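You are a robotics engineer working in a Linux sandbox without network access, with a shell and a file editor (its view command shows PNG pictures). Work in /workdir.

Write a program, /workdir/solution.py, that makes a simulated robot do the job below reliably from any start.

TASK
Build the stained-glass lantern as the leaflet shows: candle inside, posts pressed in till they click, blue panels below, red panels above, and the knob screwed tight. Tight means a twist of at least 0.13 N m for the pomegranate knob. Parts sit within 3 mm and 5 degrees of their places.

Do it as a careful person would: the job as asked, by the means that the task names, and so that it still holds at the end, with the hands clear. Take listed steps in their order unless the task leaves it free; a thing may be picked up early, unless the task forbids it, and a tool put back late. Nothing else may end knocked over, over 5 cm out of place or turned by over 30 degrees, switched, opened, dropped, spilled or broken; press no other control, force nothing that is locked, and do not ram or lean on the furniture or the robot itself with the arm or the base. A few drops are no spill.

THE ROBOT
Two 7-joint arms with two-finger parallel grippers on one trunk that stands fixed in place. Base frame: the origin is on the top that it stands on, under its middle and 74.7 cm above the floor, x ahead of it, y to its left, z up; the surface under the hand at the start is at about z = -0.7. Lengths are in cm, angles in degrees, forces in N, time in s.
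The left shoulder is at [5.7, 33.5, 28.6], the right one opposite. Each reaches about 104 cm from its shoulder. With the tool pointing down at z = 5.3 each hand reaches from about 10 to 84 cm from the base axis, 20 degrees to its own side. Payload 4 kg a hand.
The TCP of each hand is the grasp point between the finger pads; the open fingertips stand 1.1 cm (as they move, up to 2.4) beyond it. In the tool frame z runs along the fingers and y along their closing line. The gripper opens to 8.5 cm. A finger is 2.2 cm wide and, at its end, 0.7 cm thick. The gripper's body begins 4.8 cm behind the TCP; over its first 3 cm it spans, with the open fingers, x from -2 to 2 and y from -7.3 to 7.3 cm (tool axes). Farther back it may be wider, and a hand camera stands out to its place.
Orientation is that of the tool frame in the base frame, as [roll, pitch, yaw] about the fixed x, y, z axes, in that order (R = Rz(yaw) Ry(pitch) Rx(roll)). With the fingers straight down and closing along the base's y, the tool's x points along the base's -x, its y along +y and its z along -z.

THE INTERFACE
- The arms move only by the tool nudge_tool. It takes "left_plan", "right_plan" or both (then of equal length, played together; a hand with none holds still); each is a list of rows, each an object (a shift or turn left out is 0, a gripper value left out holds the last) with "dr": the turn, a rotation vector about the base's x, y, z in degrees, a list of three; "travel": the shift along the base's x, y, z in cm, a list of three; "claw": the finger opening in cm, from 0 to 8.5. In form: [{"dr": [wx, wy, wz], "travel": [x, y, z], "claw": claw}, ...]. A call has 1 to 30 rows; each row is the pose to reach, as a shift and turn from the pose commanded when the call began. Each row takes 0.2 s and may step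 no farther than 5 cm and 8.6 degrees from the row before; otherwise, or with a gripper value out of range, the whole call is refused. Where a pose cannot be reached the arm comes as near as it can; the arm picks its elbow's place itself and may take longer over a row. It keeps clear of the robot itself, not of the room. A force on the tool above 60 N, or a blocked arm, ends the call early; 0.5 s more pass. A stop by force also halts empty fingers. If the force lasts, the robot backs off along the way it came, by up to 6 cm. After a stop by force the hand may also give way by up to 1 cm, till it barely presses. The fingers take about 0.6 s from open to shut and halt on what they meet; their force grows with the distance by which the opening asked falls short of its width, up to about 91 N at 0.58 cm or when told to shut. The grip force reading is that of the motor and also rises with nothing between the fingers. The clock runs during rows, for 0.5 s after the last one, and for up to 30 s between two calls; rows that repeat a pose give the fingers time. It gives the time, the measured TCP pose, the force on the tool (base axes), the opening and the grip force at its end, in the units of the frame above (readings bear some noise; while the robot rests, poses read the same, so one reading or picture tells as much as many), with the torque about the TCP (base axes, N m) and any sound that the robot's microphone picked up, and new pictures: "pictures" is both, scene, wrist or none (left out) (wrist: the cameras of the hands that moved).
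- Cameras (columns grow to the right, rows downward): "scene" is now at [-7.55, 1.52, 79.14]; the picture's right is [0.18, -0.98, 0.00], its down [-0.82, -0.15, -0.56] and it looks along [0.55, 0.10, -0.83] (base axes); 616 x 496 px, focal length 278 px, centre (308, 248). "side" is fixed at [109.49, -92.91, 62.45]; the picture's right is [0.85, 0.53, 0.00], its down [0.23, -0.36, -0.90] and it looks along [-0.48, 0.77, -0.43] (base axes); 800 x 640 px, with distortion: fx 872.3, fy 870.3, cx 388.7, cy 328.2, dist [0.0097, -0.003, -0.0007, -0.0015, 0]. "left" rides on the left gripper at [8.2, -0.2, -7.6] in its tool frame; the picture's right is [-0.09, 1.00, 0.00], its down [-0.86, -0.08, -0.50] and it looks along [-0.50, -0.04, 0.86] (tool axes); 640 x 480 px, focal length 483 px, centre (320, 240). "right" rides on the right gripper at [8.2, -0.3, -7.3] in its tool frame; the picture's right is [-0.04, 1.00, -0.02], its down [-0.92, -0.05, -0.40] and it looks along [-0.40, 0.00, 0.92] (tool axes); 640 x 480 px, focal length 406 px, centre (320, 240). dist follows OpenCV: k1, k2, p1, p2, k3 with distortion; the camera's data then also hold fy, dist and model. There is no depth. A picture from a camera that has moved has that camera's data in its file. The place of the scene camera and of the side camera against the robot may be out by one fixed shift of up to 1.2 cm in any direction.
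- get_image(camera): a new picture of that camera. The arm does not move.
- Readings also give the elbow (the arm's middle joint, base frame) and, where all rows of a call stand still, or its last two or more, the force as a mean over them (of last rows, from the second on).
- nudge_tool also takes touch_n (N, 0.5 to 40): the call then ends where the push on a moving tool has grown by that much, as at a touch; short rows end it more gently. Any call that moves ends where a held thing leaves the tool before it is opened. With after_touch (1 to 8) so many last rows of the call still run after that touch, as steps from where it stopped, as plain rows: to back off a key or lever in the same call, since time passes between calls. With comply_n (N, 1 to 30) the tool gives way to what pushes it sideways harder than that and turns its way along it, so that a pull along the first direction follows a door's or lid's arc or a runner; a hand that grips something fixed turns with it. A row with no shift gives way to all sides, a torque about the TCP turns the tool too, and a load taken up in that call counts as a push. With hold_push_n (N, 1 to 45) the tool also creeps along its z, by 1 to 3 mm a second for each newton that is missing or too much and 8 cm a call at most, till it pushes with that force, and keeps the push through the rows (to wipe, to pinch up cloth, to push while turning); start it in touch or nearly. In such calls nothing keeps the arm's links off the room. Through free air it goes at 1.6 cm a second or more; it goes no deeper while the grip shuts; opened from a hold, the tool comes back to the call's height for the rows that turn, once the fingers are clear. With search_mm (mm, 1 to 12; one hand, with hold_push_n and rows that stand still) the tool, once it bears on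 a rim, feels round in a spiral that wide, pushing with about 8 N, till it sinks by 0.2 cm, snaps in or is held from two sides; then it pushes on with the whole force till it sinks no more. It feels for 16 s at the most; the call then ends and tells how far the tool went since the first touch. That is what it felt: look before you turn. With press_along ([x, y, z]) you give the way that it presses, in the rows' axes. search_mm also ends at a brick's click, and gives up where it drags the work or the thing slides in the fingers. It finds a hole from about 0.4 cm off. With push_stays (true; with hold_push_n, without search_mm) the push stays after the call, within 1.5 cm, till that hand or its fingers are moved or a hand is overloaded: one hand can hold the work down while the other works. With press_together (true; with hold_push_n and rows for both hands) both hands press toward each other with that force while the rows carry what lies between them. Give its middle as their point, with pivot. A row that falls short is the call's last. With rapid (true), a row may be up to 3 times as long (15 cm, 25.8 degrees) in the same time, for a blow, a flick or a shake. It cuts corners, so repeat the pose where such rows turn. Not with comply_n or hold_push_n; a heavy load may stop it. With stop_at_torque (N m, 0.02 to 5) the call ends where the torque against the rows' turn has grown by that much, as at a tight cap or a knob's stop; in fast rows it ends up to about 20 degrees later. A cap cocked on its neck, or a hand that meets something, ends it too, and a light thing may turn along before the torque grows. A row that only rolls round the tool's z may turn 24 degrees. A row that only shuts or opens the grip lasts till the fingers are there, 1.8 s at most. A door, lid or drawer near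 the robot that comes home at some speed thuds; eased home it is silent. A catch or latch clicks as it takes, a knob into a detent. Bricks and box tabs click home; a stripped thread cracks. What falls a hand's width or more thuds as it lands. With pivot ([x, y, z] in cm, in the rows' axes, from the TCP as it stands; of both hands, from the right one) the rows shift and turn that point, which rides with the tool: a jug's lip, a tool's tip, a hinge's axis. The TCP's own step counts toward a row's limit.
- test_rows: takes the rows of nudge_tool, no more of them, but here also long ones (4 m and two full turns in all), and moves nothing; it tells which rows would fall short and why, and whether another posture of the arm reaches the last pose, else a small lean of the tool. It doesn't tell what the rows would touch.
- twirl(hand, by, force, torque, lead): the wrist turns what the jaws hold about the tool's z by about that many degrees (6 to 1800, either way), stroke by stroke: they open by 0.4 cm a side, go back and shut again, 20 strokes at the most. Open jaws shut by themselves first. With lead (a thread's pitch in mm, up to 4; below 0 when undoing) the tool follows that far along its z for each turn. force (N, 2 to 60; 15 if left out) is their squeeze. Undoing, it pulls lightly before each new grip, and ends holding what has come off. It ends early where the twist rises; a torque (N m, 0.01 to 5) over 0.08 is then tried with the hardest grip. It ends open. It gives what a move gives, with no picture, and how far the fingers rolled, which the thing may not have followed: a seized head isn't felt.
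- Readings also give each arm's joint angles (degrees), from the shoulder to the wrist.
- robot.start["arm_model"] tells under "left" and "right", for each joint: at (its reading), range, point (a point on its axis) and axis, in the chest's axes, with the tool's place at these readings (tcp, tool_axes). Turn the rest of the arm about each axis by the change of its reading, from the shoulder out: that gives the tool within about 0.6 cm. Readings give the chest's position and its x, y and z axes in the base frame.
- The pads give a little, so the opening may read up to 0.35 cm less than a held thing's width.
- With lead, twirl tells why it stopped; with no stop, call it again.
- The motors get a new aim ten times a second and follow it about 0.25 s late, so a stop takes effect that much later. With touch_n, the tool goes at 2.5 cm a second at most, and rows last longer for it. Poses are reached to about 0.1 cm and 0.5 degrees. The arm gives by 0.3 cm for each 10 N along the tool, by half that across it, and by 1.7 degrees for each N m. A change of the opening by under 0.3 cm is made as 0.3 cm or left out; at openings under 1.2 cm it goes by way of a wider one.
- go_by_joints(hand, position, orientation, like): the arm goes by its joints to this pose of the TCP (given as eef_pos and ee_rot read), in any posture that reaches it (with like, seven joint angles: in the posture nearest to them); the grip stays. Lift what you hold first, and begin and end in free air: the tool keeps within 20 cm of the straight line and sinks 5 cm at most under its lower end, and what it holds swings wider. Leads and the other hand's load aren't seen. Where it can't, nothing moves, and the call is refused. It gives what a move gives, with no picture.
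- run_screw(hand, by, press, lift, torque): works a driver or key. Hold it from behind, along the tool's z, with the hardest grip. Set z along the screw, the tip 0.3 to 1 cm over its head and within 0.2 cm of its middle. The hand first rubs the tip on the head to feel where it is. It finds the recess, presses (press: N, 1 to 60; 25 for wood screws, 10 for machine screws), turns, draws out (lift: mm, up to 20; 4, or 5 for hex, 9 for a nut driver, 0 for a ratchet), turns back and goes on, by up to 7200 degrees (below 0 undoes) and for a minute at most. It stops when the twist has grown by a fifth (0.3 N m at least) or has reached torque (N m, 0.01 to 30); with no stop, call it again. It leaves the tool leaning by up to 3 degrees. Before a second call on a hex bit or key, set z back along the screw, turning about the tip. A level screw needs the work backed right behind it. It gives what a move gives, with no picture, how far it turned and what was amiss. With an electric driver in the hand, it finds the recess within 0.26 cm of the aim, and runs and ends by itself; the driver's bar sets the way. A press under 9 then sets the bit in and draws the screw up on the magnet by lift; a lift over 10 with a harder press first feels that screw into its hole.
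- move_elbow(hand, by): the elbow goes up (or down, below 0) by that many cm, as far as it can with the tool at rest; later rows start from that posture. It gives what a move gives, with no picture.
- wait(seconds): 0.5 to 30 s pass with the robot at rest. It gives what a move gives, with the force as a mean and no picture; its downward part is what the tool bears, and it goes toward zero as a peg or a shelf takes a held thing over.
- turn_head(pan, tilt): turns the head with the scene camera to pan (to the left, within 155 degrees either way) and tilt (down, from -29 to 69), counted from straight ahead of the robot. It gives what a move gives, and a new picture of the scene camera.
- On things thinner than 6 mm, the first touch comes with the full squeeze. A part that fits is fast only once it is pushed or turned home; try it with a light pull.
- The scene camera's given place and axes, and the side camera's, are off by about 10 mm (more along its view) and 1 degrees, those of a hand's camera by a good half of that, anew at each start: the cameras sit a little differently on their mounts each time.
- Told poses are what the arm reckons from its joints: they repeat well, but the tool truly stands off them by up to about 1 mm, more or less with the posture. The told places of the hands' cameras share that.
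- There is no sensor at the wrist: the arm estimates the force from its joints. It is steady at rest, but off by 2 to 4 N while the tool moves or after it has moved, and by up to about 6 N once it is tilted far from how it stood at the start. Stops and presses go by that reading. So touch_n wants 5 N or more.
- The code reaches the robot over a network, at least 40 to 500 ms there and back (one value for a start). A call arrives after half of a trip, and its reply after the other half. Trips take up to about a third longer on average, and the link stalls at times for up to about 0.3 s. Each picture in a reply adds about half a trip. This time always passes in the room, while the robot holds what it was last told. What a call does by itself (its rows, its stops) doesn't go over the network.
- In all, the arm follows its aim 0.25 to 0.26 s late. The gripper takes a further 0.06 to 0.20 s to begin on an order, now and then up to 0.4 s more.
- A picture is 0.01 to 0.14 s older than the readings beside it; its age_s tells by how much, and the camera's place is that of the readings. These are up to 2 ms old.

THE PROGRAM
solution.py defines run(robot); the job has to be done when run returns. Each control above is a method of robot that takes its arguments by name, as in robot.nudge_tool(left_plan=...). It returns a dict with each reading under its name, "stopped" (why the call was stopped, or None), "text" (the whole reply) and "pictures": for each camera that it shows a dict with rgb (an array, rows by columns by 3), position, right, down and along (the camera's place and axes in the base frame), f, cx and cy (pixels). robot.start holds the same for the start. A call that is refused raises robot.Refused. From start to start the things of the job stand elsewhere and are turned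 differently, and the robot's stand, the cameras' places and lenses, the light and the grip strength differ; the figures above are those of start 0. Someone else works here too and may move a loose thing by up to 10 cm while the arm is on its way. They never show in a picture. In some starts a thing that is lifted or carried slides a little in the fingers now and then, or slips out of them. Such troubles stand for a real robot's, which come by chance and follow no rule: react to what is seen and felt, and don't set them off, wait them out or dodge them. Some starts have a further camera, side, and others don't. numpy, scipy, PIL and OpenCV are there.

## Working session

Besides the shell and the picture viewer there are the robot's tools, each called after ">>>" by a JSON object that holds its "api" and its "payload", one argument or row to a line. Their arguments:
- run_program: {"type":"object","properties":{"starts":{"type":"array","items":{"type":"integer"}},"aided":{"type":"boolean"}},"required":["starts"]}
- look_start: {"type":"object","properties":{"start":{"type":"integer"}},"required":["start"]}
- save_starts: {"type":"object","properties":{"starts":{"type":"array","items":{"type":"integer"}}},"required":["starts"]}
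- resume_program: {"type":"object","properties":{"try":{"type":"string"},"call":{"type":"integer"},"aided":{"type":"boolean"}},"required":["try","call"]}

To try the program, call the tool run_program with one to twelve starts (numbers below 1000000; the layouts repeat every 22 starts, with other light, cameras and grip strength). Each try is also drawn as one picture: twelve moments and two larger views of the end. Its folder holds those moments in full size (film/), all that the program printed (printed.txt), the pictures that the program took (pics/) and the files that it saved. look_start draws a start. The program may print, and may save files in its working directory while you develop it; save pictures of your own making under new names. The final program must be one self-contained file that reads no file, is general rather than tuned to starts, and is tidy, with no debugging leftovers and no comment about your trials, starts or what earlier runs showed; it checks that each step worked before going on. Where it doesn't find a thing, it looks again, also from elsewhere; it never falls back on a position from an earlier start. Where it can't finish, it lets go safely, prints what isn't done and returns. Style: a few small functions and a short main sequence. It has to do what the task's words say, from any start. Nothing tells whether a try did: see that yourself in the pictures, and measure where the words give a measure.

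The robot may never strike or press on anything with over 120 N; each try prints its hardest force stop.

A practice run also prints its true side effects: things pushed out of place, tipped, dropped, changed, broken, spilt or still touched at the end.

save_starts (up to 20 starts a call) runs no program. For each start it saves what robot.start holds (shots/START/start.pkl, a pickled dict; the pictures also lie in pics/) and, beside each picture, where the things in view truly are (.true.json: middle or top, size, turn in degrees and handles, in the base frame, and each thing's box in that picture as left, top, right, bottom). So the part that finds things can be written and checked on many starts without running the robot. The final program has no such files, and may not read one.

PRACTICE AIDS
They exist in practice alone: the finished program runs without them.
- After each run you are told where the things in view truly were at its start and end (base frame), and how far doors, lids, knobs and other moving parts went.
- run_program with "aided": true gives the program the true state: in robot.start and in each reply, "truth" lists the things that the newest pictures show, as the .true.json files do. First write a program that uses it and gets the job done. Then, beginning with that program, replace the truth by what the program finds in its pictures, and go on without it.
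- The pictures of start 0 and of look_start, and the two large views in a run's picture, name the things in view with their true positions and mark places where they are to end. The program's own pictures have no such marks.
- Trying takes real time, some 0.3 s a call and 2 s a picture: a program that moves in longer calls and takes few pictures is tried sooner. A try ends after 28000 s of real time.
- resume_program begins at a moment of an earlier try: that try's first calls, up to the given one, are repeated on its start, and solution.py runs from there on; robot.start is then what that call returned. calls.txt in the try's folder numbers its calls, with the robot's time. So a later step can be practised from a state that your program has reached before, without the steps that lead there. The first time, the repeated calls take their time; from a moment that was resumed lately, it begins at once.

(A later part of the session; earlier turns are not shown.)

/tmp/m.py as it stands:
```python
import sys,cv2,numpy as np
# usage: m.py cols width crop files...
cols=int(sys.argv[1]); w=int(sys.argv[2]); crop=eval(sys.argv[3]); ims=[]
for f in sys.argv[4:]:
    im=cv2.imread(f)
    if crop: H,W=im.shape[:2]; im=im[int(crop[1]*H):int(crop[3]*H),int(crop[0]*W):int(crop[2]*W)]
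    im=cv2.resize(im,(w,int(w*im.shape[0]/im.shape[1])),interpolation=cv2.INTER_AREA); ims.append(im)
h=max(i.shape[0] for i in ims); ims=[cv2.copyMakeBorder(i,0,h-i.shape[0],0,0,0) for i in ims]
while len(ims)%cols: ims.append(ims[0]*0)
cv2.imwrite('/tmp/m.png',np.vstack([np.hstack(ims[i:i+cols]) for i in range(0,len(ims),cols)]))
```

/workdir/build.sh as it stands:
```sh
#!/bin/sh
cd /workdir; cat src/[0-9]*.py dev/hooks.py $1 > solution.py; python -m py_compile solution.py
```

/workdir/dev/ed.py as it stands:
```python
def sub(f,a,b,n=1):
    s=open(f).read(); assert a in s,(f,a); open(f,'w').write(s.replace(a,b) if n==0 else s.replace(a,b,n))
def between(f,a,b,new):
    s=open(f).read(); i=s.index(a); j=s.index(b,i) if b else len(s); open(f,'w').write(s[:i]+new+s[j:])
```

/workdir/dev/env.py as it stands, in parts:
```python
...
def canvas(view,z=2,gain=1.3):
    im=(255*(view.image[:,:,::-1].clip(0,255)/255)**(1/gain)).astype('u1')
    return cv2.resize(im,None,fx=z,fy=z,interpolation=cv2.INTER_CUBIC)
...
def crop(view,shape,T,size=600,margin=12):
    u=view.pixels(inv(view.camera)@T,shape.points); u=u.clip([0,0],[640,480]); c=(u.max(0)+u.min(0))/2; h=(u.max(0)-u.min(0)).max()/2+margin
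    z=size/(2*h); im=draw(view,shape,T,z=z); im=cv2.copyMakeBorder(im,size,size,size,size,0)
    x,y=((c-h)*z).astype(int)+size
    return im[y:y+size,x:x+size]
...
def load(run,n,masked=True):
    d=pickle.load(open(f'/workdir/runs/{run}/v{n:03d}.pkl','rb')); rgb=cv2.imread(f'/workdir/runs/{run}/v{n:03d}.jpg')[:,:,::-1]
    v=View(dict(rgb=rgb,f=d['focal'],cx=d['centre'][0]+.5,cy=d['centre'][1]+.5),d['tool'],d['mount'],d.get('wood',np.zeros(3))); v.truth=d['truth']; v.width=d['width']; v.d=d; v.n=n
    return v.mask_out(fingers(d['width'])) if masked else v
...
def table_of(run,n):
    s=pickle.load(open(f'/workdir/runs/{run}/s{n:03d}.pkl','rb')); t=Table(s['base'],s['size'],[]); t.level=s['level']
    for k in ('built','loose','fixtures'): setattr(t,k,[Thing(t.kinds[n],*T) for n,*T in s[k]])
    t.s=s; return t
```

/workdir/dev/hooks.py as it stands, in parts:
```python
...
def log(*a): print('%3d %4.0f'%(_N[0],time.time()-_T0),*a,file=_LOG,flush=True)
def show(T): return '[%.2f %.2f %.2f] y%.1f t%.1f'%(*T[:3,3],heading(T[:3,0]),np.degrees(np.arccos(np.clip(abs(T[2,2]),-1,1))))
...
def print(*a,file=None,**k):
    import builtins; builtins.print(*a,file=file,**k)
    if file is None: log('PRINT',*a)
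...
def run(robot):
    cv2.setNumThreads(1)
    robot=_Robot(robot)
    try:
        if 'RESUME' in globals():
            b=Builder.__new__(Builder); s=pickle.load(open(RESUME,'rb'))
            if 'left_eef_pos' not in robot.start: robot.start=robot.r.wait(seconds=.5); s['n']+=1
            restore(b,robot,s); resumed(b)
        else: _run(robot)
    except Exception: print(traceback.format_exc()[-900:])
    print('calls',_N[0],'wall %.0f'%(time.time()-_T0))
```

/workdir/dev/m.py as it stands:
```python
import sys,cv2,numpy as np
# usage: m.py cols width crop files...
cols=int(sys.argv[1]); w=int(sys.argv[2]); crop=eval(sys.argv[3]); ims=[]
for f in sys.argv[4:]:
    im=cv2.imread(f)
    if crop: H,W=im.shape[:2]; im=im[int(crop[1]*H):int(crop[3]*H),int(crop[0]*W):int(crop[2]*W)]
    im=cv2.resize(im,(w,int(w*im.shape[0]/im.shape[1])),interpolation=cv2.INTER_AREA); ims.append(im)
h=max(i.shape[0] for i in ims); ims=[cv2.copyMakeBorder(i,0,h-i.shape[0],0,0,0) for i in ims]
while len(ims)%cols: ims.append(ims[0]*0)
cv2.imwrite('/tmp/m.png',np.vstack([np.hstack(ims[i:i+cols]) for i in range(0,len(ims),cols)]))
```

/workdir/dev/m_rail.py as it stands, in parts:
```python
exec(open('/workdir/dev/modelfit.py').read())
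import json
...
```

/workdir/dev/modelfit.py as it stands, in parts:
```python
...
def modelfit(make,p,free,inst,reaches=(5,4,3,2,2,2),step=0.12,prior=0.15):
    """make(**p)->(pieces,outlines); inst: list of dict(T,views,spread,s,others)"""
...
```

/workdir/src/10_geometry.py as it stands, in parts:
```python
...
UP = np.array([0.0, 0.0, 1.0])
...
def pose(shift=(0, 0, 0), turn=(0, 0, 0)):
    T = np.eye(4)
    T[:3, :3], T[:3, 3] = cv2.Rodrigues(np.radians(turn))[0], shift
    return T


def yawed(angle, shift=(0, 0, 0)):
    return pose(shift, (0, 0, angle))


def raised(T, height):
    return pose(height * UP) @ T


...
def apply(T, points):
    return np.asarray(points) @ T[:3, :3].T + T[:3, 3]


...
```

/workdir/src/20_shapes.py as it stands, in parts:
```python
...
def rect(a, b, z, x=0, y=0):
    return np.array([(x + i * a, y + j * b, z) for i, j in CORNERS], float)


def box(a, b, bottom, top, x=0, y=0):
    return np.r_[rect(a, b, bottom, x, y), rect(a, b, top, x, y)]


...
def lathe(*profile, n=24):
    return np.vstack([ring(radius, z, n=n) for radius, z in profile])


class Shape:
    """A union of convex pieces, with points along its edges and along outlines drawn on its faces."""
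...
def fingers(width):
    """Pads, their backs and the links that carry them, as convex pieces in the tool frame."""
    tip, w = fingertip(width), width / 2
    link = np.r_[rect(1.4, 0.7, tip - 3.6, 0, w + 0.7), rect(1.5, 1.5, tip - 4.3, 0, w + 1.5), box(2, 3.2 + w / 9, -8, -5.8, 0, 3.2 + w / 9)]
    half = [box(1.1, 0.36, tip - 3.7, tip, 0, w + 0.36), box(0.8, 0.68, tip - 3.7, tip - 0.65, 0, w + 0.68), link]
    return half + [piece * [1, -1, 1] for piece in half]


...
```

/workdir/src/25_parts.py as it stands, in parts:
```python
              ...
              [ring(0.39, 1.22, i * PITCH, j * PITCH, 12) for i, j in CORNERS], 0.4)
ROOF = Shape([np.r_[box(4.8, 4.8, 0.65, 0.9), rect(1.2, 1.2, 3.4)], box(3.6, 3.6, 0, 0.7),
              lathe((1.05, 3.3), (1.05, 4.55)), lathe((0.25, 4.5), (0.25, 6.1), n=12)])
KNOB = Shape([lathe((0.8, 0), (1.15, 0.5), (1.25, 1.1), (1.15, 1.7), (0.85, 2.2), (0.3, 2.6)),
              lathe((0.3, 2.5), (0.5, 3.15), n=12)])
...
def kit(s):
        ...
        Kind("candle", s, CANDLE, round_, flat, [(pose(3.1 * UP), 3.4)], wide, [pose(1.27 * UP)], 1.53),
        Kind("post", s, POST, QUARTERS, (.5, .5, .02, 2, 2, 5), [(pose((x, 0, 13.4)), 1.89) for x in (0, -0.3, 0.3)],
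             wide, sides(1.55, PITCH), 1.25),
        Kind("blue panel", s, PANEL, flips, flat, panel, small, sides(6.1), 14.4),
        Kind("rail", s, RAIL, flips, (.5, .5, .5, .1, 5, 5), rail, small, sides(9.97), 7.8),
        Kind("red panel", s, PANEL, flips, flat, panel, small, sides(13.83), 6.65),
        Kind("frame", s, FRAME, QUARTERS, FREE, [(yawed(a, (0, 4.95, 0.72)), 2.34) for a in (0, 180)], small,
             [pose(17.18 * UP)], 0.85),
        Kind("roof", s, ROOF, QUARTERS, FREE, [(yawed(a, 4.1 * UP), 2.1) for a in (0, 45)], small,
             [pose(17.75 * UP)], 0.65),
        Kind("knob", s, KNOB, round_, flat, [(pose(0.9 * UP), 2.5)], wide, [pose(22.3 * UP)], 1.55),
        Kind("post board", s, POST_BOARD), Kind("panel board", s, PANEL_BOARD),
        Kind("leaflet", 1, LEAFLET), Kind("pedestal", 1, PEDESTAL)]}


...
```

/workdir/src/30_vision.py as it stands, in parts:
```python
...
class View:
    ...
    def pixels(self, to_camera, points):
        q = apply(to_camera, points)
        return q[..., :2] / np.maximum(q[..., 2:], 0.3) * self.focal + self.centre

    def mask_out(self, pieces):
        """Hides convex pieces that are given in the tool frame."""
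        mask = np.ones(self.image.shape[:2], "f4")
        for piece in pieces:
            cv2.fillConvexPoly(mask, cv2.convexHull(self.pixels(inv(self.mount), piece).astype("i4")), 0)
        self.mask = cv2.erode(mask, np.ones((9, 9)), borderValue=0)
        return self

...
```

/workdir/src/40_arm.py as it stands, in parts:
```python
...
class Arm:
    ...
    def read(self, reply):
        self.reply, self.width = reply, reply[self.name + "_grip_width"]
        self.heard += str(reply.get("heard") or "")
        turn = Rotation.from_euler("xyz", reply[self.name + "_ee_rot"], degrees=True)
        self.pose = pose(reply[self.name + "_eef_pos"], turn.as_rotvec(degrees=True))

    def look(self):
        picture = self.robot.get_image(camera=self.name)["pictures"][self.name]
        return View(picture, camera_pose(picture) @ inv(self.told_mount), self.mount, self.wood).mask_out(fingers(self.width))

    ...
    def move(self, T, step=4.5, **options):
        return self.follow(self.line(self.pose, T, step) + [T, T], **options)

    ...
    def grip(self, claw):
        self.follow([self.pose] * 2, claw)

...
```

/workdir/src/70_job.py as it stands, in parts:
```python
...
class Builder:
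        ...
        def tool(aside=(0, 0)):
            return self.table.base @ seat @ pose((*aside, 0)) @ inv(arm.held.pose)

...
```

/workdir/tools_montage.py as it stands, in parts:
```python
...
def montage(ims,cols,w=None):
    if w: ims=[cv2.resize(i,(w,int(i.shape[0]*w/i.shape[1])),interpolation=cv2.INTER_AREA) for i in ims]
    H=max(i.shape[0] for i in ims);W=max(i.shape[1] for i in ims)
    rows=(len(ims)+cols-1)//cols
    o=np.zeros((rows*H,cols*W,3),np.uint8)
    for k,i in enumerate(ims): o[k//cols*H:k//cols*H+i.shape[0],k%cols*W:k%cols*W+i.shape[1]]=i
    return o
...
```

```bash
cd /workdir; grep -v -E "^(left|right|chest|head)|time_s" runs/014_start36/log.txt | head -60 | cut -c1-420
```

```text
561 1312 ADVANCE red panel
565 1320   fit inspect 0.79 d[-0.04  0.1   0.01] r[0.  0.  0.5] [0.79 0.79 0.69]
565 1321   plan right red panel SEAT grasp [0.00 0.00 3.94] y180.0 t0.0 open 2.5 from [72.95 -19.69 3.17] y-83.3 t0.0 to [49.20 -2.84 12.89] y-77.5 t0.0
567 1326     r  {'touch_n': 7} [72.98, -19.66, 7.16] F [-0.8, 1.2, 1.6] w 2.48 0.1 
568 1327     r  {} [72.98, -19.64, 7.18] F [-0.2, 0.6, 1.8] w 0.47 39.4 
572 1338      true in hand [0.06 0.02 0.03] tilt 0
574 1340      true in hand [ 0.07 -0.03  0.04] tilt 0
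574 1340   fit sight 0.59 d[-0.  0.  0.] r[-0. -0.  0.] [0.58 0.55 0.54]
574 1340   fit sight 0.59 d[ 0.04  0.03 -0.  ] r[-0.   0.  -0.1] [0.59 0.58 0.36]
576 1353     r  {'touch_n': 6} [49.23, -2.77, 16.9] F [-1.1, 0.4, 1.6] w 0.47 40.1 stopped in row 29: touch
576 1353    left [ 0.    0.05 -0.01] of 7.3
577 1355     r  {} [49.22, -2.77, 16.89] F [-0.9, 0.5, 0.7] w 2.48 0.1 
579 1357   fit check_seat 0.63 d[0.   0.01 0.  ] r[ 0.1 -0.   0.7] 
579 1357 ADVANCE frame
584 1367   fit inspect 0.86 d[-0.11  0.03 -0.03] r[ 0.4 -0.1 -0. ] [0.86 0.86 0.86]
584 1367   plan left frame SEAT grasp [0.00 4.91 2.56] y180.0 t0.0 open 4.3 from [62.65 28.58 -0.10] y-143.4 t0.0 to [54.00 -1.82 16.21] y102.4 t0.0
586 1371     l  {'touch_n': 7} [65.56, 24.55, 2.47] F [1.1, 1.5, 0.2] w 4.37 0.0 
587 1373     l  {} [65.56, 24.56, 2.49] F [0.9, 1.2, -0.2] w 2.33 42.7 
591 1383      true in hand [ 0.02  0.12 -0.23] tilt 0
593 1385      true in hand [-0.07  0.18 -0.27] tilt 0
593 1385   fit sight 0.77 d[-0.04  0.    0.25] r[ 0.  0. -0.] [0.47 0.42 0.41]
593 1385   fit sight 0.64 d[-0.12  0.14  0.  ] r[0.  0.  0.2] [0.64 0.64 0.36]
595 1393     l  {'touch_n': 6} [49.28, -2.82, 19.07] F [-0.2, 0.9, 1.7] w 2.33 42.8 stopped in row 13: touch
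595 1393    left [-0.04 -0.09  0.02] of 1.5
596 1395     l  {} [49.3, -2.8, 19.06] F [0.3, 1.3, 1.5] w 4.31 0.0 
598 1397   fit check_seat 0.84 d[-0.02  0.01  0.01] r[-0.1 -0.1  0.3] 
598 1397 ADVANCE roof
602 1404   fit inspect 0.77 d[-0.09 -0.02  0.11] r[ 0.1 -0.4 -0.2] [0.77 0.77 0.77]
602 1405   plan left roof SEAT grasp [0.23 0.23 5.99] y-135.0 t10.0 open 4.1 from [57.12 40.94 -0.10] y116.8 t0.0 to [54.11 -1.68 16.78] y102.6 t0.0
604 1409     l  {'touch_n': 7} [56.77, 41.0, 5.86] F [1.1, -0.5, 2.1] w 4.09 0.0 
605 1411     l  {} [56.82, 41.03, 5.93] F [1.4, -0.4, 4.4] w 2.23 42.8 
609 1420      true in hand [-0.13  0.13  0.08] tilt 0
611 1422      true in hand [-0.08  0.05  0.08] tilt 0
611 1422   fit sight 0.72 d[ 0.07 -0.   -0.18] r[-0.   0.1  0. ] [0.6  0.49 0.45]
611 1422   fit sight 0.76 d[ 0.02 -0.02 -0.  ] r[-0.   0.   0.2] [0.76 0.76 0.76]
613 1431     l  {'touch_n': 6} [53.82, -1.54, 22.76] F [1.1, -0.3, -1.5] w 2.23 43.0 stopped in row 11: touch
613 1431    left [ 0.02 -0.03  0.14] of 1.3
614 1434     l  {} [53.83, -1.54, 22.75] F [1.5, 0.0, -0.7] w 4.03 0.1 
616 1435   fit check_seat 0.71 d[-0.02 -0.08  0.11] r[-0.2  0.3 -0.3] 
616 1435 ADVANCE knob
620 1442   fit inspect 0.44 d[-0.01 -0.01  0.01] r[ 0.  -0.  -0.5] [0.43 0.43 0.43]
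620 1442   plan left knob SEAT grasp [0.00 0.00 2.73] y180.0 t0.0 open 4.5 from [51.23 14.32 -0.10] y176.2 t0.0 to [54.09 -1.70 21.29] y132.8 t0.0
622 1447     l  {'touch_n': 7} [51.26, 14.35, 2.62] F [0.0, -0.2, 1.2] w 4.53 0.0 
623 1448     l  {} [51.27, 14.34, 2.65] F [0.1, -0.2, 1.3] w 2.64 42.9 
629 1458   fit sight 0.29 d[0.01 0.   0.01] r[0. 0. 0.] [0.22 0.19 0.17]
629 1458   fit sight 0.63 d[-0.04  0.03 -0.  ] r[-0.   0.  -0.2] [0.63 0.63 0.63]
631 1467     l  {'touch_n': 6} [54.14, -1.67, 25.05] F [0.3, 0.6, 1.3] w 2.64 43.0 stopped in row 11: touch
631 1467    left [0.   0.   1.01] of 2.2
633 1555     l twirl {'hand': 'left', 'by': 360, 'force': 15, 'lead': 1.0, 'torque': 0.06} [54.03, -1.69, 24.98] F [1.7, 0.7, 0.6] w 3.91 0.0 fingers rolled: 360.0 / strokes: 4
fingers rolled: 360.0
strokes: 4
635 1637     l twirl {'hand': 'left', 'by': 360, 'force': 15, 'lead': 1.0, 'torque': 0.06} [54.06, -1.75, 24.91] F [2.1, 1.1, 1.2] w 3.91 0.0 fingers rolled: 360.0 / strokes: 4
fingers rolled: 360.0
strokes: 4
637 1715     l twirl {'hand': 'left', 'by': 360, 'force': 15, 'lead': 1.0, 'torque': 0.06} [54.07, -1.76, 25.1] F [1.9, -0.9, -0.2] w 3.91 0.0 fingers rolled: 360.0 / strokes: 4
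fingers rolled: 360.0
strokes: 4
639 1805     l twirl {'hand': 'left', 'by': 360, 'force': 15, 'lead': 1.0, 'torque': 0.06} [53.92, -1.87, 25.3] F [0.6, -1.0, -0.3] w 3.91 0.2 fingers rolled: 360.0 / strokes: 4
fingers rolled: 360.0
strokes: 4
```

```bash
cd /workdir/runs/014_start36; python /tmp/m.py 4 360 "(0.25,0.2,0.75,0.85)" o620_inspect.jpg o616_check_seat.jpg o629_sight.jpg v632.jpg v634.jpg v636.jpg v638.jpg v642.jpg
```

```text
(no output)
```

View /tmp/m.png

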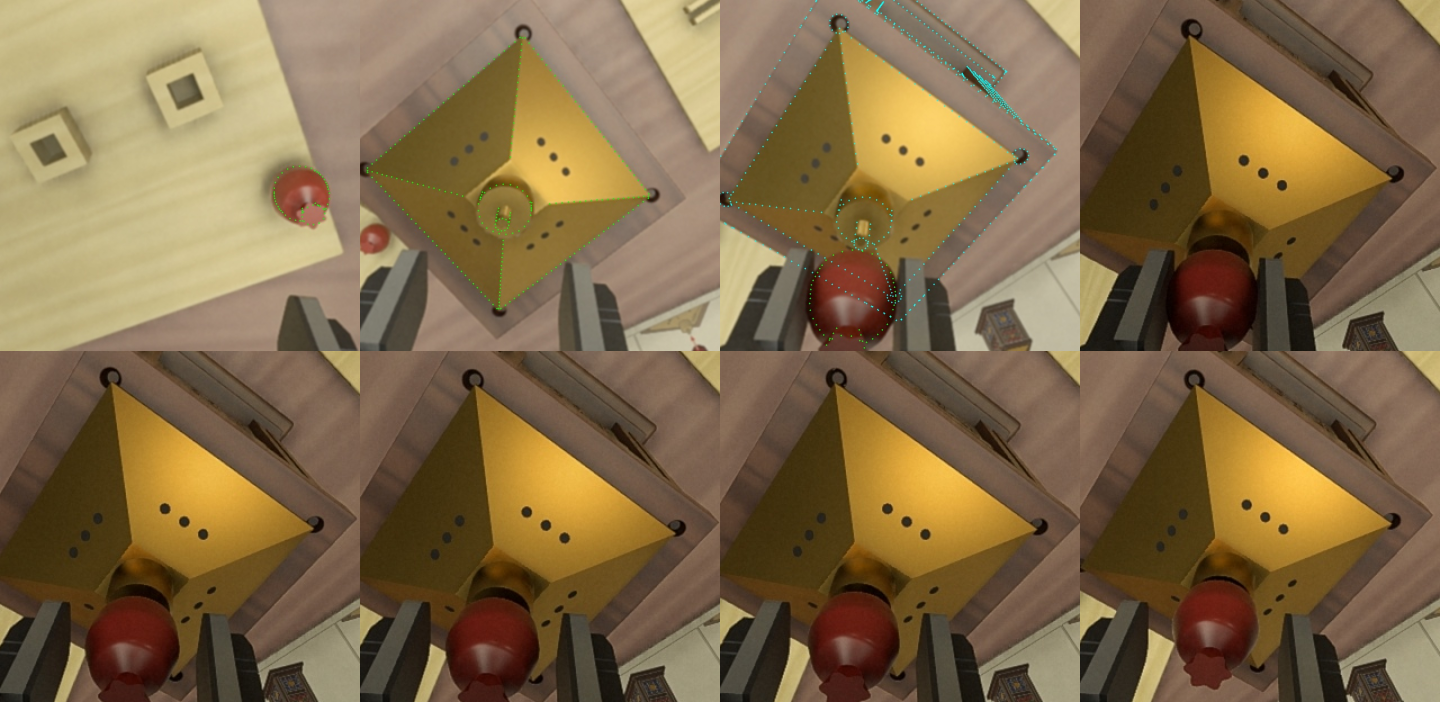

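```bash
cd /workdir && export OMP_NUM_THREADS=1 OPENBLAS_NUM_THREADS=1; grep -E "^641" runs/014_start36/log.txt | cut -c1-300; grep -E "left_moment|left_ee_rot|left_joint|left joint" runs/014_start36/log.txt | tail -6; cat > /tmp/a.py <<'E'
exec(open('/workdir/dev/modelfit.py').read())
r='014_start36'; t=table_of(r,616)
def raw(n):
    v=load(r,n); v.image=cv2.imread(f'runs/{r}/v{n:03d}.jpg')[:,:,::-1].astype('f4'); return v
def cut(v,P,h):
    u=v.pixels(inv(v.camera),np.array([P]))[0]; z=200/h; im=cv2.copyMakeBorder(canvas(v,z,1.6),400,400,400,400,0); x,y=(u*z+200).astype(int); return im[y:y+400,x:x+400]
k=t.loose[0].pose[:3,3]+1.5*UP; ro=t.base[:3,3]+22.5*UP
ims=[cut(raw(618),k,45),cut(raw(620),k,45),cut(raw(627),ro,60),cut(raw(642),ro+1.8*UP,90)]
t2=table_of(r,598); p=[x for x in t2.loose if x.kind.name=='roof'][0].pose[:3,3]+4.5*UP
ims+=[cut(raw(600),p,50),cut(raw(602),p,50)]
cv2.imwrite('/tmp/m.png',montage(ims,3))
E
python /tmp/a.py
```

```text
641 1902     l twirl {'hand': 'left', 'by': 360, 'force': 15, 'lead': 1.0, 'torque': 0.06} [54.01, -2.0, 25.71] F [2.4, 0.5, 0.0] w 4.03 0.0 fingers rolled: 360.0 / strokes: 4
641 1902 time_s: 1376.3
left_ee_rot: [-178.3, 0.3, -47.3]
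left_moment: [0.04, 0.02, 0.07]
left_joint angles: [35.1, 41.9, -3.9, 54.9, 4.3, 83.3, 8.8]
left_ee_rot: [-178.4, 0.4, -47.8]
left_moment: [-0.12, 0.33, 0.08]
left_joint angles: [34.6, 42.3, -5.2, 53.6, 5.2, 84.4, 8.8]
```

View /tmp/m.png

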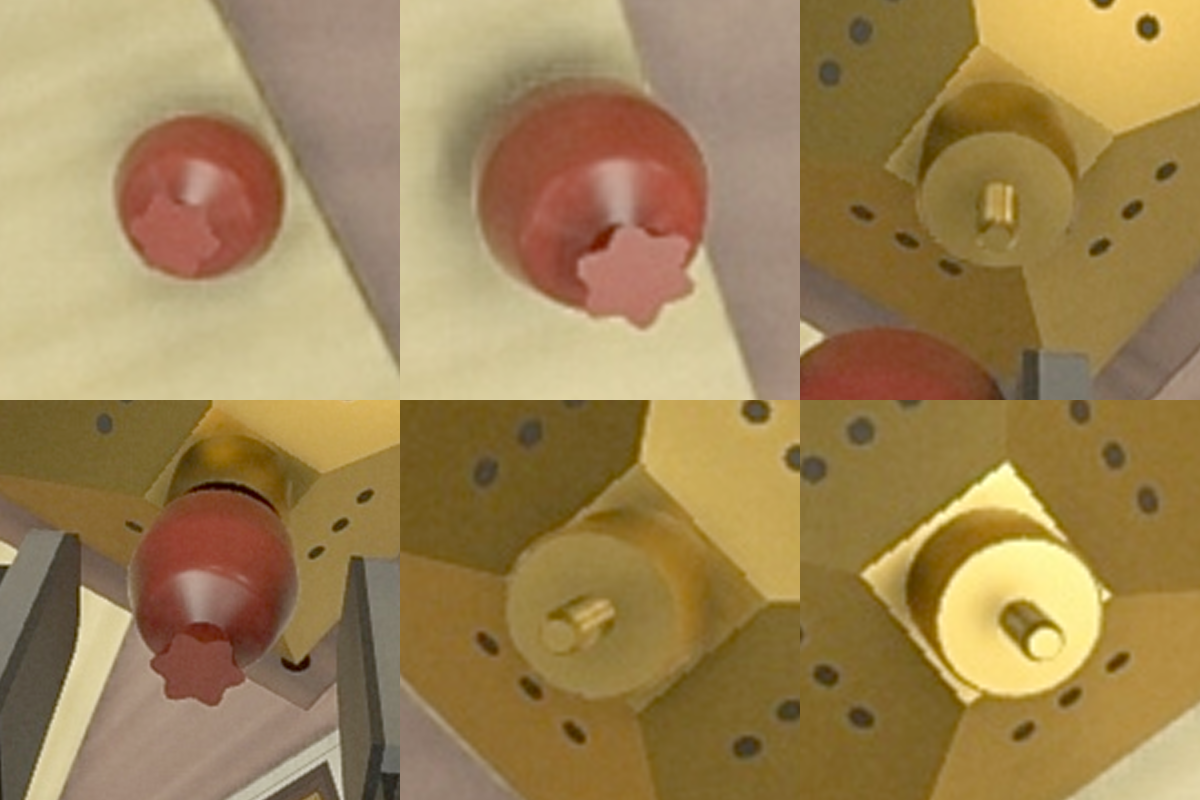

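```bash
cd /workdir && export OMP_NUM_THREADS=1 OPENBLAS_NUM_THREADS=1; cat > dev/m_knob.py <<'E'
exec(open('/workdir/dev/modelfit.py').read())
r='014_start36'; t=table_of(r,616); S=t.size; t2=table_of(r,598)
L=lambda *ns:[load(r,n) for n in ns]
roof=[x for x in t2.loose if x.kind.name=='roof'][0].pose; seat=t.base@t.built[-1].pose
p=dict(a=4.8,z1=.9,b=1.2,z2=3.4,r=1.1,z3=4.55,s=.25,z4=6.0)
make=lambda a,z1,b,z2,r,z3,s,z4:([np.r_[box(a,a,.65,z1),rect(b,b,z2)],lathe((r,3.2),(r,z3)),lathe((s,4.4),(s,z4),n=12)],[])
v=L(627,629)
for x in v: x.mask_out(fingers(x.width)+[apply(x.d['held'][1],1.1*q) for q in KNOB.pieces])
inst=[dict(T=roof,views=L(600,602),spread=(.5,.5,.03,1,1,5),s=S),dict(T=seat,views=L(616)+v,spread=(.5,.5,.5,1,1,5),s=S)]
p,sh=modelfit(make,p,list(p),inst,reaches=(6,4,3,2,2),step=.15); print([show(I['F']) for I in inst],t.level,[x for x in v[0].truth if 'roof' in x['name'] or 'frame' in x['name']])
ims=[crop(inst[0]['views'][1],sh,inst[0]['F'],400),crop(v[0],sh,inst[1]['F'],400)]
p=dict(r0=.95,r1=1.2,r2=1.33,r3=1.25,r4=1.0,z4=2.5,z5=3.2,rs=.62,z6=3.7)
make=lambda r0,r1,r2,r3,r4,z4,z5,rs,z6:([lathe((r0,0),(r1,.5),(r2,1.2),(r3,1.9),(r4,z4),(.38,z5)),lathe((.36,z5-.05),(rs,z6),n=12)],[])
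K=seat@pose(4.55*S*UP)
inst=[dict(T=t.loose[0].pose,views=L(618,620,616,600),spread=(.5,.5,.02,0,0,0),s=S)]+[dict(T=raised(K,h),views=L(n),spread=(.1,.1,.5,0,0,0),s=S) for n,h in ((634,.9),(642,.4))]
v=load(r,629); inst.append(dict(T=v.tool@v.d['held'][1],views=[v],spread=(.05,.05,.05,0,0,0),s=S))
p,sh=modelfit(make,p,list(p),inst,reaches=(10,8,6,4,3,2),step=.15,prior=.1); print([show(I['F']) for I in inst])
ims+=[crop(v,sh,I['F'],400) for I in inst[::2]+inst[3:] for v in I['views'][:2]]
cv2.imwrite('/tmp/m.png',montage(ims,3))
E
python dev/m_knob.py | grep -B1 -A1 sigma
```

```text
score 0.538 a=4.805 z1=0.895 b=1.225 z2=3.436 r=1.126 z3=4.789 s=0.173 z4=5.943
sigma [0.004 0.028 0.123 0.09  0.006 0.032 0.007 0.042]
['[57.12 40.94 -0.01] yaw 26.9 tilt 7.7', '[54.17 -1.68 16.86] yaw 102.5 tilt 7.7'] -0.8150775911223596 [{'name': 'top frame', 'centre': [54.0, -1.8, 16.9], 'size': [12.1, 12.1, 1.2], 'yaw': -168.0, 'tilt': 0, 'foot_top_z': [16.3, 17.5]}, {'name': 'lantern roof', 'centre': [54.0, -1.8, 19.8], 'size': [9.5, 9.5, 6.1], 'yaw': -78.0, 'tilt': 0, 'foot_top_z': [16.7, 22.8]}]
--
score 0.650 r0=0.777 r1=1.203 r2=1.337 r3=1.182 r4=0.559 z4=3.120 z5=2.847 rs=0.610 z6=3.212
sigma [0.042 0.01  0.007 0.01  0.013 0.028 0.092 0.007 0.021]
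['[51.22 14.42 -0.09] yaw 26.8 tilt 7.7', '[54.15 -1.78 22.24] yaw 102.8 tilt 7.7', '[54.01 -1.81 21.70] yaw 102.8 tilt 7.7', '[54.11 -1.62 24.36] yaw 132.9 tilt 7.7']
```

View /tmp/m.png

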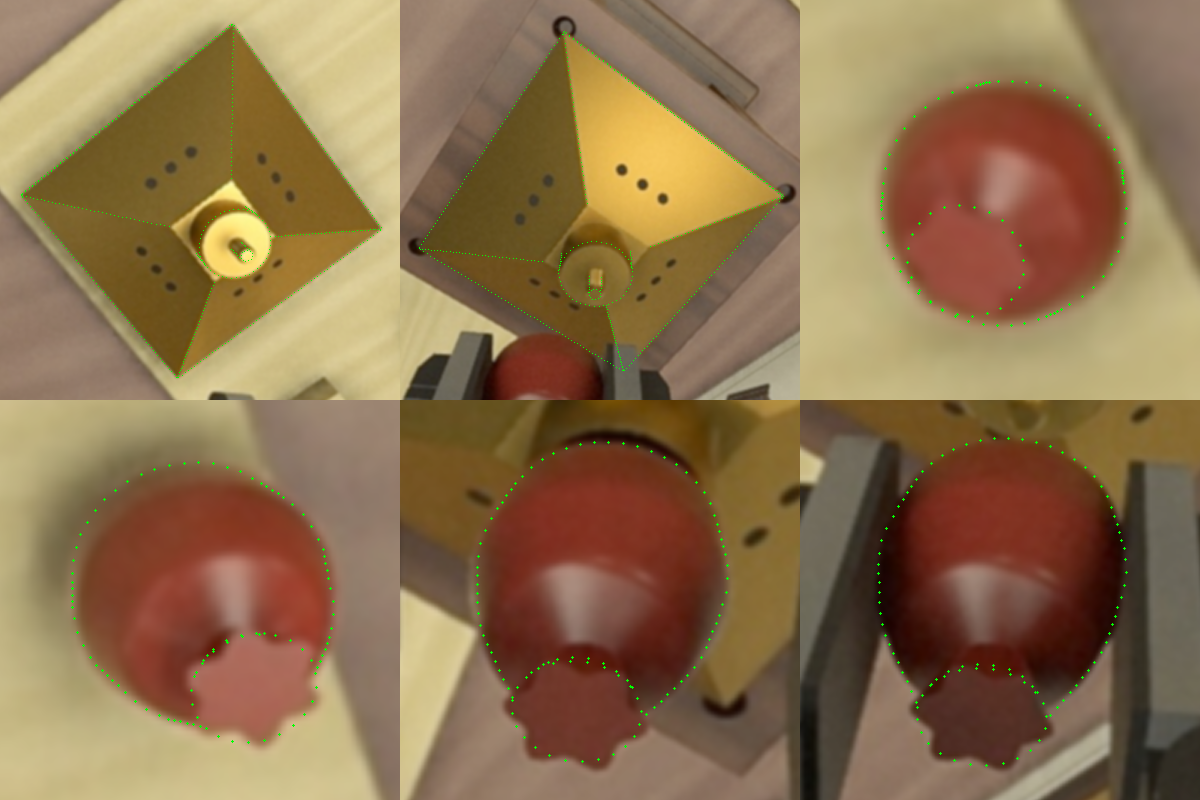

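```bash
cd /workdir && export OMP_NUM_THREADS=1 OPENBLAS_NUM_THREADS=1; tail -13 runs/014_start36/calls.txt | tr '\n' ';'; sed -i 's/r4=1.0,z4=2.5,z5=3.2,rs=.62,z6=3.7/r4=1.0,z4=2.25,z5=2.8,rs=.62,z6=3.25/; s/p,sh=modelfit(make,p,list(p),inst,reaches=(10,8,6,4,3,2)/p,sh=modelfit(make,p,[k for k in p if k not in ("z4","z5")],inst,reaches=(6,4,3,2)/; s/L(618,620,616,600)/L(618,620)/' dev/m_knob.py; python dev/m_knob.py | grep -B1 -A1 sigma | tail -3
python - <<'E'
exec(open('dev/ed.py').read())
f='src/25_parts.py'
sub(f,'rect(1.2, 1.2, 3.4)','rect(1.22, 1.22, 3.44)')
sub(f,'lathe((1.05, 3.3), (1.05, 4.55)), lathe((0.25, 4.5), (0.25, 6.1), n=12)','lathe((1.125, 3.3), (1.125, 4.8)), lathe((0.21, 4.7), (0.21, 6.05), n=12)')
sub(f,'(yawed(a, 4.1 * UP), 2.1)','(yawed(a, 4.2 * UP), 2.25)')
sub(f,'pose(17.75 * UP)','pose(17.78 * UP)')
sub(f,'[(pose(0.9 * UP), 2.5)], wide, [pose(22.3 * UP)], 1.55','[(pose(0.8 * UP), 2.66)], wide, [pose(22.58 * UP)], 1.3')
sub('dev/hooks.py','traceback.format_exc()[-900:]','traceback.format_exc()[-400:]')
E
cat > tmp/r.py <<'E'
RESUME='/workdir/runs/014_start36/s616.pkl'
def resumed(b):
    _N[0]=632; arm=b.arms[0]; T=arm.pose; R=b.robot
    def tw(**k):
        arm.read(R.twirl(hand='left',**k)); log({k:v for k,v in arm.reply.items() if not k.startswith(('left','right','chest','text','truth','head'))},arm.reply['left_moment']); arm.look()
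    for i in range(9):
        tw(by=360,force=15,lead=1.25,torque=0.2)
        stop=arm.reply['fingers rolled']<350
        arm.move(raised(T,-min(.8,.125*(i+1))-.1),1); arm.look()
        if stop: break
    tw(by=90,force=15,lead=1.25,torque=0.2)
    arm.move(raised(T,-.9),1); arm.look(); log(arm.reply['left_moment']); arm.grip(0)
    for i in range(8):
        arm.read(R.nudge_tool(left_plan=[dict(dr=[0,0,-.6])]*2)); log(arm.reply['left_moment'],arm.reply['left_ee_rot'])
        if i%4==3: arm.look()
    arm.grip(4.5); log(arm.reply['left_moment']); arm.move(raised(arm.pose,8)); arm.look()
E
./build.sh tmp/r.py
```

```text
630 1201.2 s nudge_tool;631 1204.0 s nudge_tool;632 1204.1 s get_image;633 1236.5 s twirl;634 1236.5 s get_image;635 1269.0 s twirl;636 1269.1 s get_image;637 1303.3 s twirl;638 1303.3 s get_image;639 1339.6 s twirl;640 1339.7 s get_image;641 1376.3 s twirl;642 1376.4 s get_image;score 0.678 r0=0.882 r1=1.215 r2=1.343 r3=1.159 r4=1.018 rs=0.619 z6=3.188
sigma [0.019 0.011 0.008 0.011 0.012 0.007 0.021]
['[51.20 14.42 -0.09] yaw 26.8 tilt 7.7', '[54.14 -1.76 22.24] yaw 102.8 tilt 7.7', '[54.05 -1.83 21.78] yaw 102.8 tilt 7.7', '[54.09 -1.61 24.36] yaw 132.9 tilt 7.7']
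```

```bash
cd /workdir && python - <<'E'
exec(open('dev/ed.py').read())
between('src/25_parts.py','KNOB = ','POST_BOARD','''KNOB = Shape([lathe((0.88, 0), (1.215, 0.5), (1.34, 1.2), (1.19, 1.9), (1.02, 2.25), (0.38, 2.8)),
              lathe((0.36, 2.75), (0.62, 3.2), n=12)])
''')
E
./build.sh tmp/r.py
```

```text
(no output)
```

>>> {"api": "resume_program", "payload": {
  "try": "014_start36",
  "call": 631,
  "aided": true
}}

```text
start 36: the program ran to its end; ended at 1429 s after 42 calls; force stops 0; side effects: none; picture: runs/015_start36/film.png
truly, at the start (base frame, cm): lantern base middle [65.3, 4.2, 0.6], turned -76.0 degrees; lantern candle middle [40.7, 25.2, 2.4], turned 68.0 degrees; blue lattice panel middle [71.4, -33.0, 3.2], turned -73.0 degrees; red lattice panel middle [72.9, -19.7, 3.2], turned -83.0 degrees; cross rail middle [54.5, -27.6, 0.5], turned 102.0 degrees; blue lattice panel middle [64.4, -21.1, 3.2], turned -66.0 degrees; red lattice panel middle [56.3, -22.1, 3.2], turned 96.0 degrees; cross rail middle [28.2, -31.0, -0.3], turned -122.0 degrees; blue lattice panel middle [59.4, -20.7, 3.2], turned -98.0 degrees; red lattice panel middle [60.5, -34.3, 3.2], turned -74.0 degrees; cross rail middle [47.6, -22.5, 0.5], turned 91.0 degrees; blue lattice panel middle [68.1, -33.5, 3.2], turned 96.0 degrees; red lattice panel middle [57.7, -34.7, 3.2], turned -84.0 degrees; cross rail middle [51.8, -42.9, 0.5], turned -42.0 degrees; top frame middle [62.6, 28.4, 0.5], turned -53.0 degrees; lantern roof middle [57.1, 40.8, 3.0], turned -63.0 degrees
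truly, at the end (base frame, cm): lantern base middle [54.0, -1.7, 0.6], turned -170.0 degrees; red lattice panel middle [49.2, -2.5, 12.9], turned -80.0 degrees; blue lattice panel middle [58.8, -0.9, 5.2], turned 100.0 degrees; red lattice panel middle [54.7, -6.5, 12.9], turned 9.0 degrees; cross rail middle [49.2, -2.5, 9.1], turned -80.0 degrees; blue lattice panel middle [49.2, -2.5, 5.3], turned -80.0 degrees; red lattice panel middle [53.1, 3.2, 12.9], turned 9.0 degrees; cross rail middle [58.8, -0.9, 9.1], turned -80.0 degrees; blue lattice panel middle [54.8, -6.4, 5.2], turned -170.0 degrees; red lattice panel middle [58.8, -0.9, 12.9], turned 100.0 degrees; cross rail middle [54.9, -6.5, 9.1], turned 10.0 degrees; top frame middle [54.0, -1.7, 16.9], turned -171.0 degrees; lantern roof middle [54.0, -1.7, 19.8], turned -82.0 degrees; grooved post middle [50.0, -7.3, 8.9], turned 100.0 degrees; grooved post middle [58.0, 3.9, 8.9], turned 10.0 degrees; grooved post middle [59.6, -5.7, 8.9], turned -170.0 degrees
calls 674 wall 616
```

```bash
cd /workdir; cat runs/015_start36/log.txt | grep -v " l  {}" | cut -c1-330 | sed "s/{'hand': 'left', 'by': 360, 'force': 15, 'lead': 1.25, 'torque': 0.2}//"
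```

```text
633  218     l twirl  [54.13, -1.69, 25.08] F [0.9, -0.4, 0.7] w 3.91 0.0 fingers rolled: 360.0 / strokes: 4
633  218 {'stopped': None, 'time_s': 1236.1, 'fingers rolled': 360.0, 'strokes': 4, 'pictures': {}} [-0.03, 0.14, 0.07]
637  293     l twirl  [54.03, -1.66, 24.79] F [1.0, 1.0, -1.2] w 3.91 0.1 fingers rolled: 360.0 / strokes: 4
637  293 {'stopped': None, 'time_s': 1269.8, 'fingers rolled': 360.0, 'strokes': 4, 'pictures': {}} [-0.26, 0.06, -0.02]
641  368     l twirl  [54.09, -1.68, 24.76] F [1.8, -0.2, -0.5] w 3.91 0.1 fingers rolled: 360.0 / strokes: 4
641  368 {'stopped': None, 'time_s': 1303.5, 'fingers rolled': 360.0, 'strokes': 4, 'pictures': {}} [-0.14, 0.1, -0.01]
645  437     l twirl  [54.06, -1.65, 24.61] F [2.2, -0.6, 0.8] w 3.91 0.0 fingers rolled: 360.0 / strokes: 4
645  437 {'stopped': None, 'time_s': 1337.2, 'fingers rolled': 360.0, 'strokes': 4, 'pictures': {}} [-0.02, 0.31, 0.01]
649  503     l twirl  [54.01, -1.75, 24.42] F [0.5, -0.7, -0.1] w 3.91 0.1 fingers rolled: 360.0 / strokes: 4
649  503 {'stopped': None, 'time_s': 1370.9, 'fingers rolled': 360.0, 'strokes': 4, 'pictures': {}} [0.05, -0.04, 0.15]
653  563     l twirl  [54.05, -1.6, 24.37] F [1.4, -0.1, 0.2] w 3.91 0.1 fingers rolled: 251.0 / strokes: 4 / stopped: the twist at the wrist rose to the torque asked for
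653  563 {'stopped': 'the twist at the wrist rose to the torque asked for', 'time_s': 1400.9, 'fingers rolled': 251.0, 'strokes': 4, 'pictures': {}} [-0.1, 0.04, 0.09]
657  586     l twirl {'hand': 'left', 'by': 90, 'force': 15, 'lead': 1.25, 'torque': 0.2} [54.15, -1.79, 24.28] F [0.9, -0.5, 0.3] w 3.91 0.2 fingers rolled: 2.0 / strokes: 2 / stopped: the twist at the wrist rose to the torque asked for
657  586 {'stopped': 'the twist at the wrist rose to the torque asked for', 'time_s': 1414.6, 'fingers rolled': 2.0, 'strokes': 2, 'pictures': {}} [0.02, -0.05, 0.1]
660  588 [-0.05, 0.12, 0.12]
662  593 [-0.02, 0.19, 0.18] [179.8, -0.3, -48.0]
663  596 [-0.01, 0.3, 0.17] [179.8, -0.3, -48.5]
664  598 [-0.09, 0.34, 0.15] [179.8, -0.3, -49.2]
665  601 [-0.2, 0.27, 0.2] [179.8, -0.3, -49.6]
667  604 [-0.36, 0.19, 0.28] [179.8, -0.3, -50.0]
668  607 [-0.31, 0.29, 0.49] [179.8, -0.3, -50.5]
669  610 [-0.26, 0.4, 0.48] [179.8, -0.3, -50.9]
670  612 [-0.24, 0.39, 0.42] [179.8, -0.3, -51.7]
672  615 [-0.21, 0.37, 0.05]
674  616 PRINT calls 674 wall 616
```

```bash
cd /workdir && grep -h -E "touch_n': (14|22|32|40)" runs/013_start36/log.txt runs/013_start35/log.txt | cut -c1-140; grep -E "^(15[5-9]|18[3-6]) " runs/013_start36/calls.txt | tr '\n' ';'
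```

```text
116  382     l  {'touch_n': 14} [60.02, -5.37, 15.94] F [1.5, 0.4, 2.5] w 1.89 42.9 stopped in row 9: touch
117  391     l  {'touch_n': 22} [60.02, -5.44, 15.8] F [0.0, -0.5, 0.8] w 1.89 43.0 heard: snap / stopped in row 15: touch
136  448     l  {'touch_n': 14} [50.59, -7.89, 15.88] F [1.0, 0.5, 0.3] w 1.89 42.4 stopped in row 8: touch
137  456     l  {'touch_n': 22} [50.54, -7.95, 15.74] F [-0.2, 0.3, -0.7] w 1.89 42.4 heard: snap / stopped in row 13: touch
156  515     l  {'touch_n': 14} [57.78, 3.76, 15.88] F [1.4, -0.1, 0.4] w 1.89 42.6 stopped in row 8: touch
157  523     l  {'touch_n': 22} [57.79, 3.76, 15.88] F [1.9, 1.4, 1.5] w 1.89 42.3 stopped in row 12: touch
158  534     l  {'touch_n': 32} [57.81, 3.77, 15.39] F [-6.5, 4.1, 26.0] w 1.89 42.7 heard: snap
184  607     l  {'touch_n': 14} [48.32, 1.6, 16.07] F [-0.6, -1.1, -0.2] w 1.89 42.2 stopped in row 8: touch
185  614     l  {'touch_n': 22} [48.36, 1.66, 16.07] F [1.9, -0.6, 1.2] w 1.89 43.0 stopped in row 11: touch
186  624     l  {'touch_n': 32} [48.21, 1.67, 15.86] F [0.3, 1.3, 1.2] w 1.89 42.6 heard: snap / stopped in row 16: touch
116  380     l  {'touch_n': 14} [56.16, -5.34, 15.9] F [-1.0, -0.7, 1.0] w 1.88 50.5 stopped in row 9: touch
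117  388     l  {'touch_n': 22} [56.16, -5.35, 15.78] F [-0.9, -0.7, -0.1] w 1.88 50.7 heard: snap / stopped in row 13: touch
136  441     l  {'touch_n': 14} [57.34, 4.3, 15.88] F [-1.6, -0.5, 0.4] w 1.88 50.6 stopped in row 9: touch
137  448     l  {'touch_n': 22} [57.36, 4.3, 15.88] F [0.0, -1.3, 0.2] w 1.88 50.7 stopped in row 11: touch
138  458     l  {'touch_n': 32} [57.52, 4.32, 15.78] F [-0.7, 0.0, 0.1] w 1.88 50.9 heard: snap / stopped in row 16: touch
157  515     l  {'touch_n': 14} [46.75, -4.48, 15.85] F [-1.0, -0.3, 0.8] w 1.88 50.9 stopped in row 8: touch
158  523     l  {'touch_n': 22} [46.73, -4.39, 15.73] F [-1.9, -1.9, -0.9] w 1.88 50.8 heard: snap / stopped in row 10: touch
177  580     l  {'touch_n': 14} [47.74, 5.34, 15.9] F [0.5, -0.4, 0.3] w 1.88 50.9 stopped in row 7: touch
178  587     l  {'touch_n': 22} [47.79, 5.35, 15.9] F [-1.7, 0.2, 1.5] w 1.88 51.0 stopped in row 10: touch
179  596     l  {'touch_n': 32} [47.84, 5.35, 15.75] F [-1.7, -1.2, -0.3] w 1.88 50.6 heard: snap / stopped in row 14: touch
155 312.9 s nudge_tool;156 315.2 s nudge_tool;157 318.2 s nudge_tool;158 322.2 s nudge_tool;159 323.8 s nudge_tool;183 362.5 s nudge_tool;184 364.7 s nudge_tool;185 367.4 s nudge_tool;186 371.3 s nudge_tool;
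```

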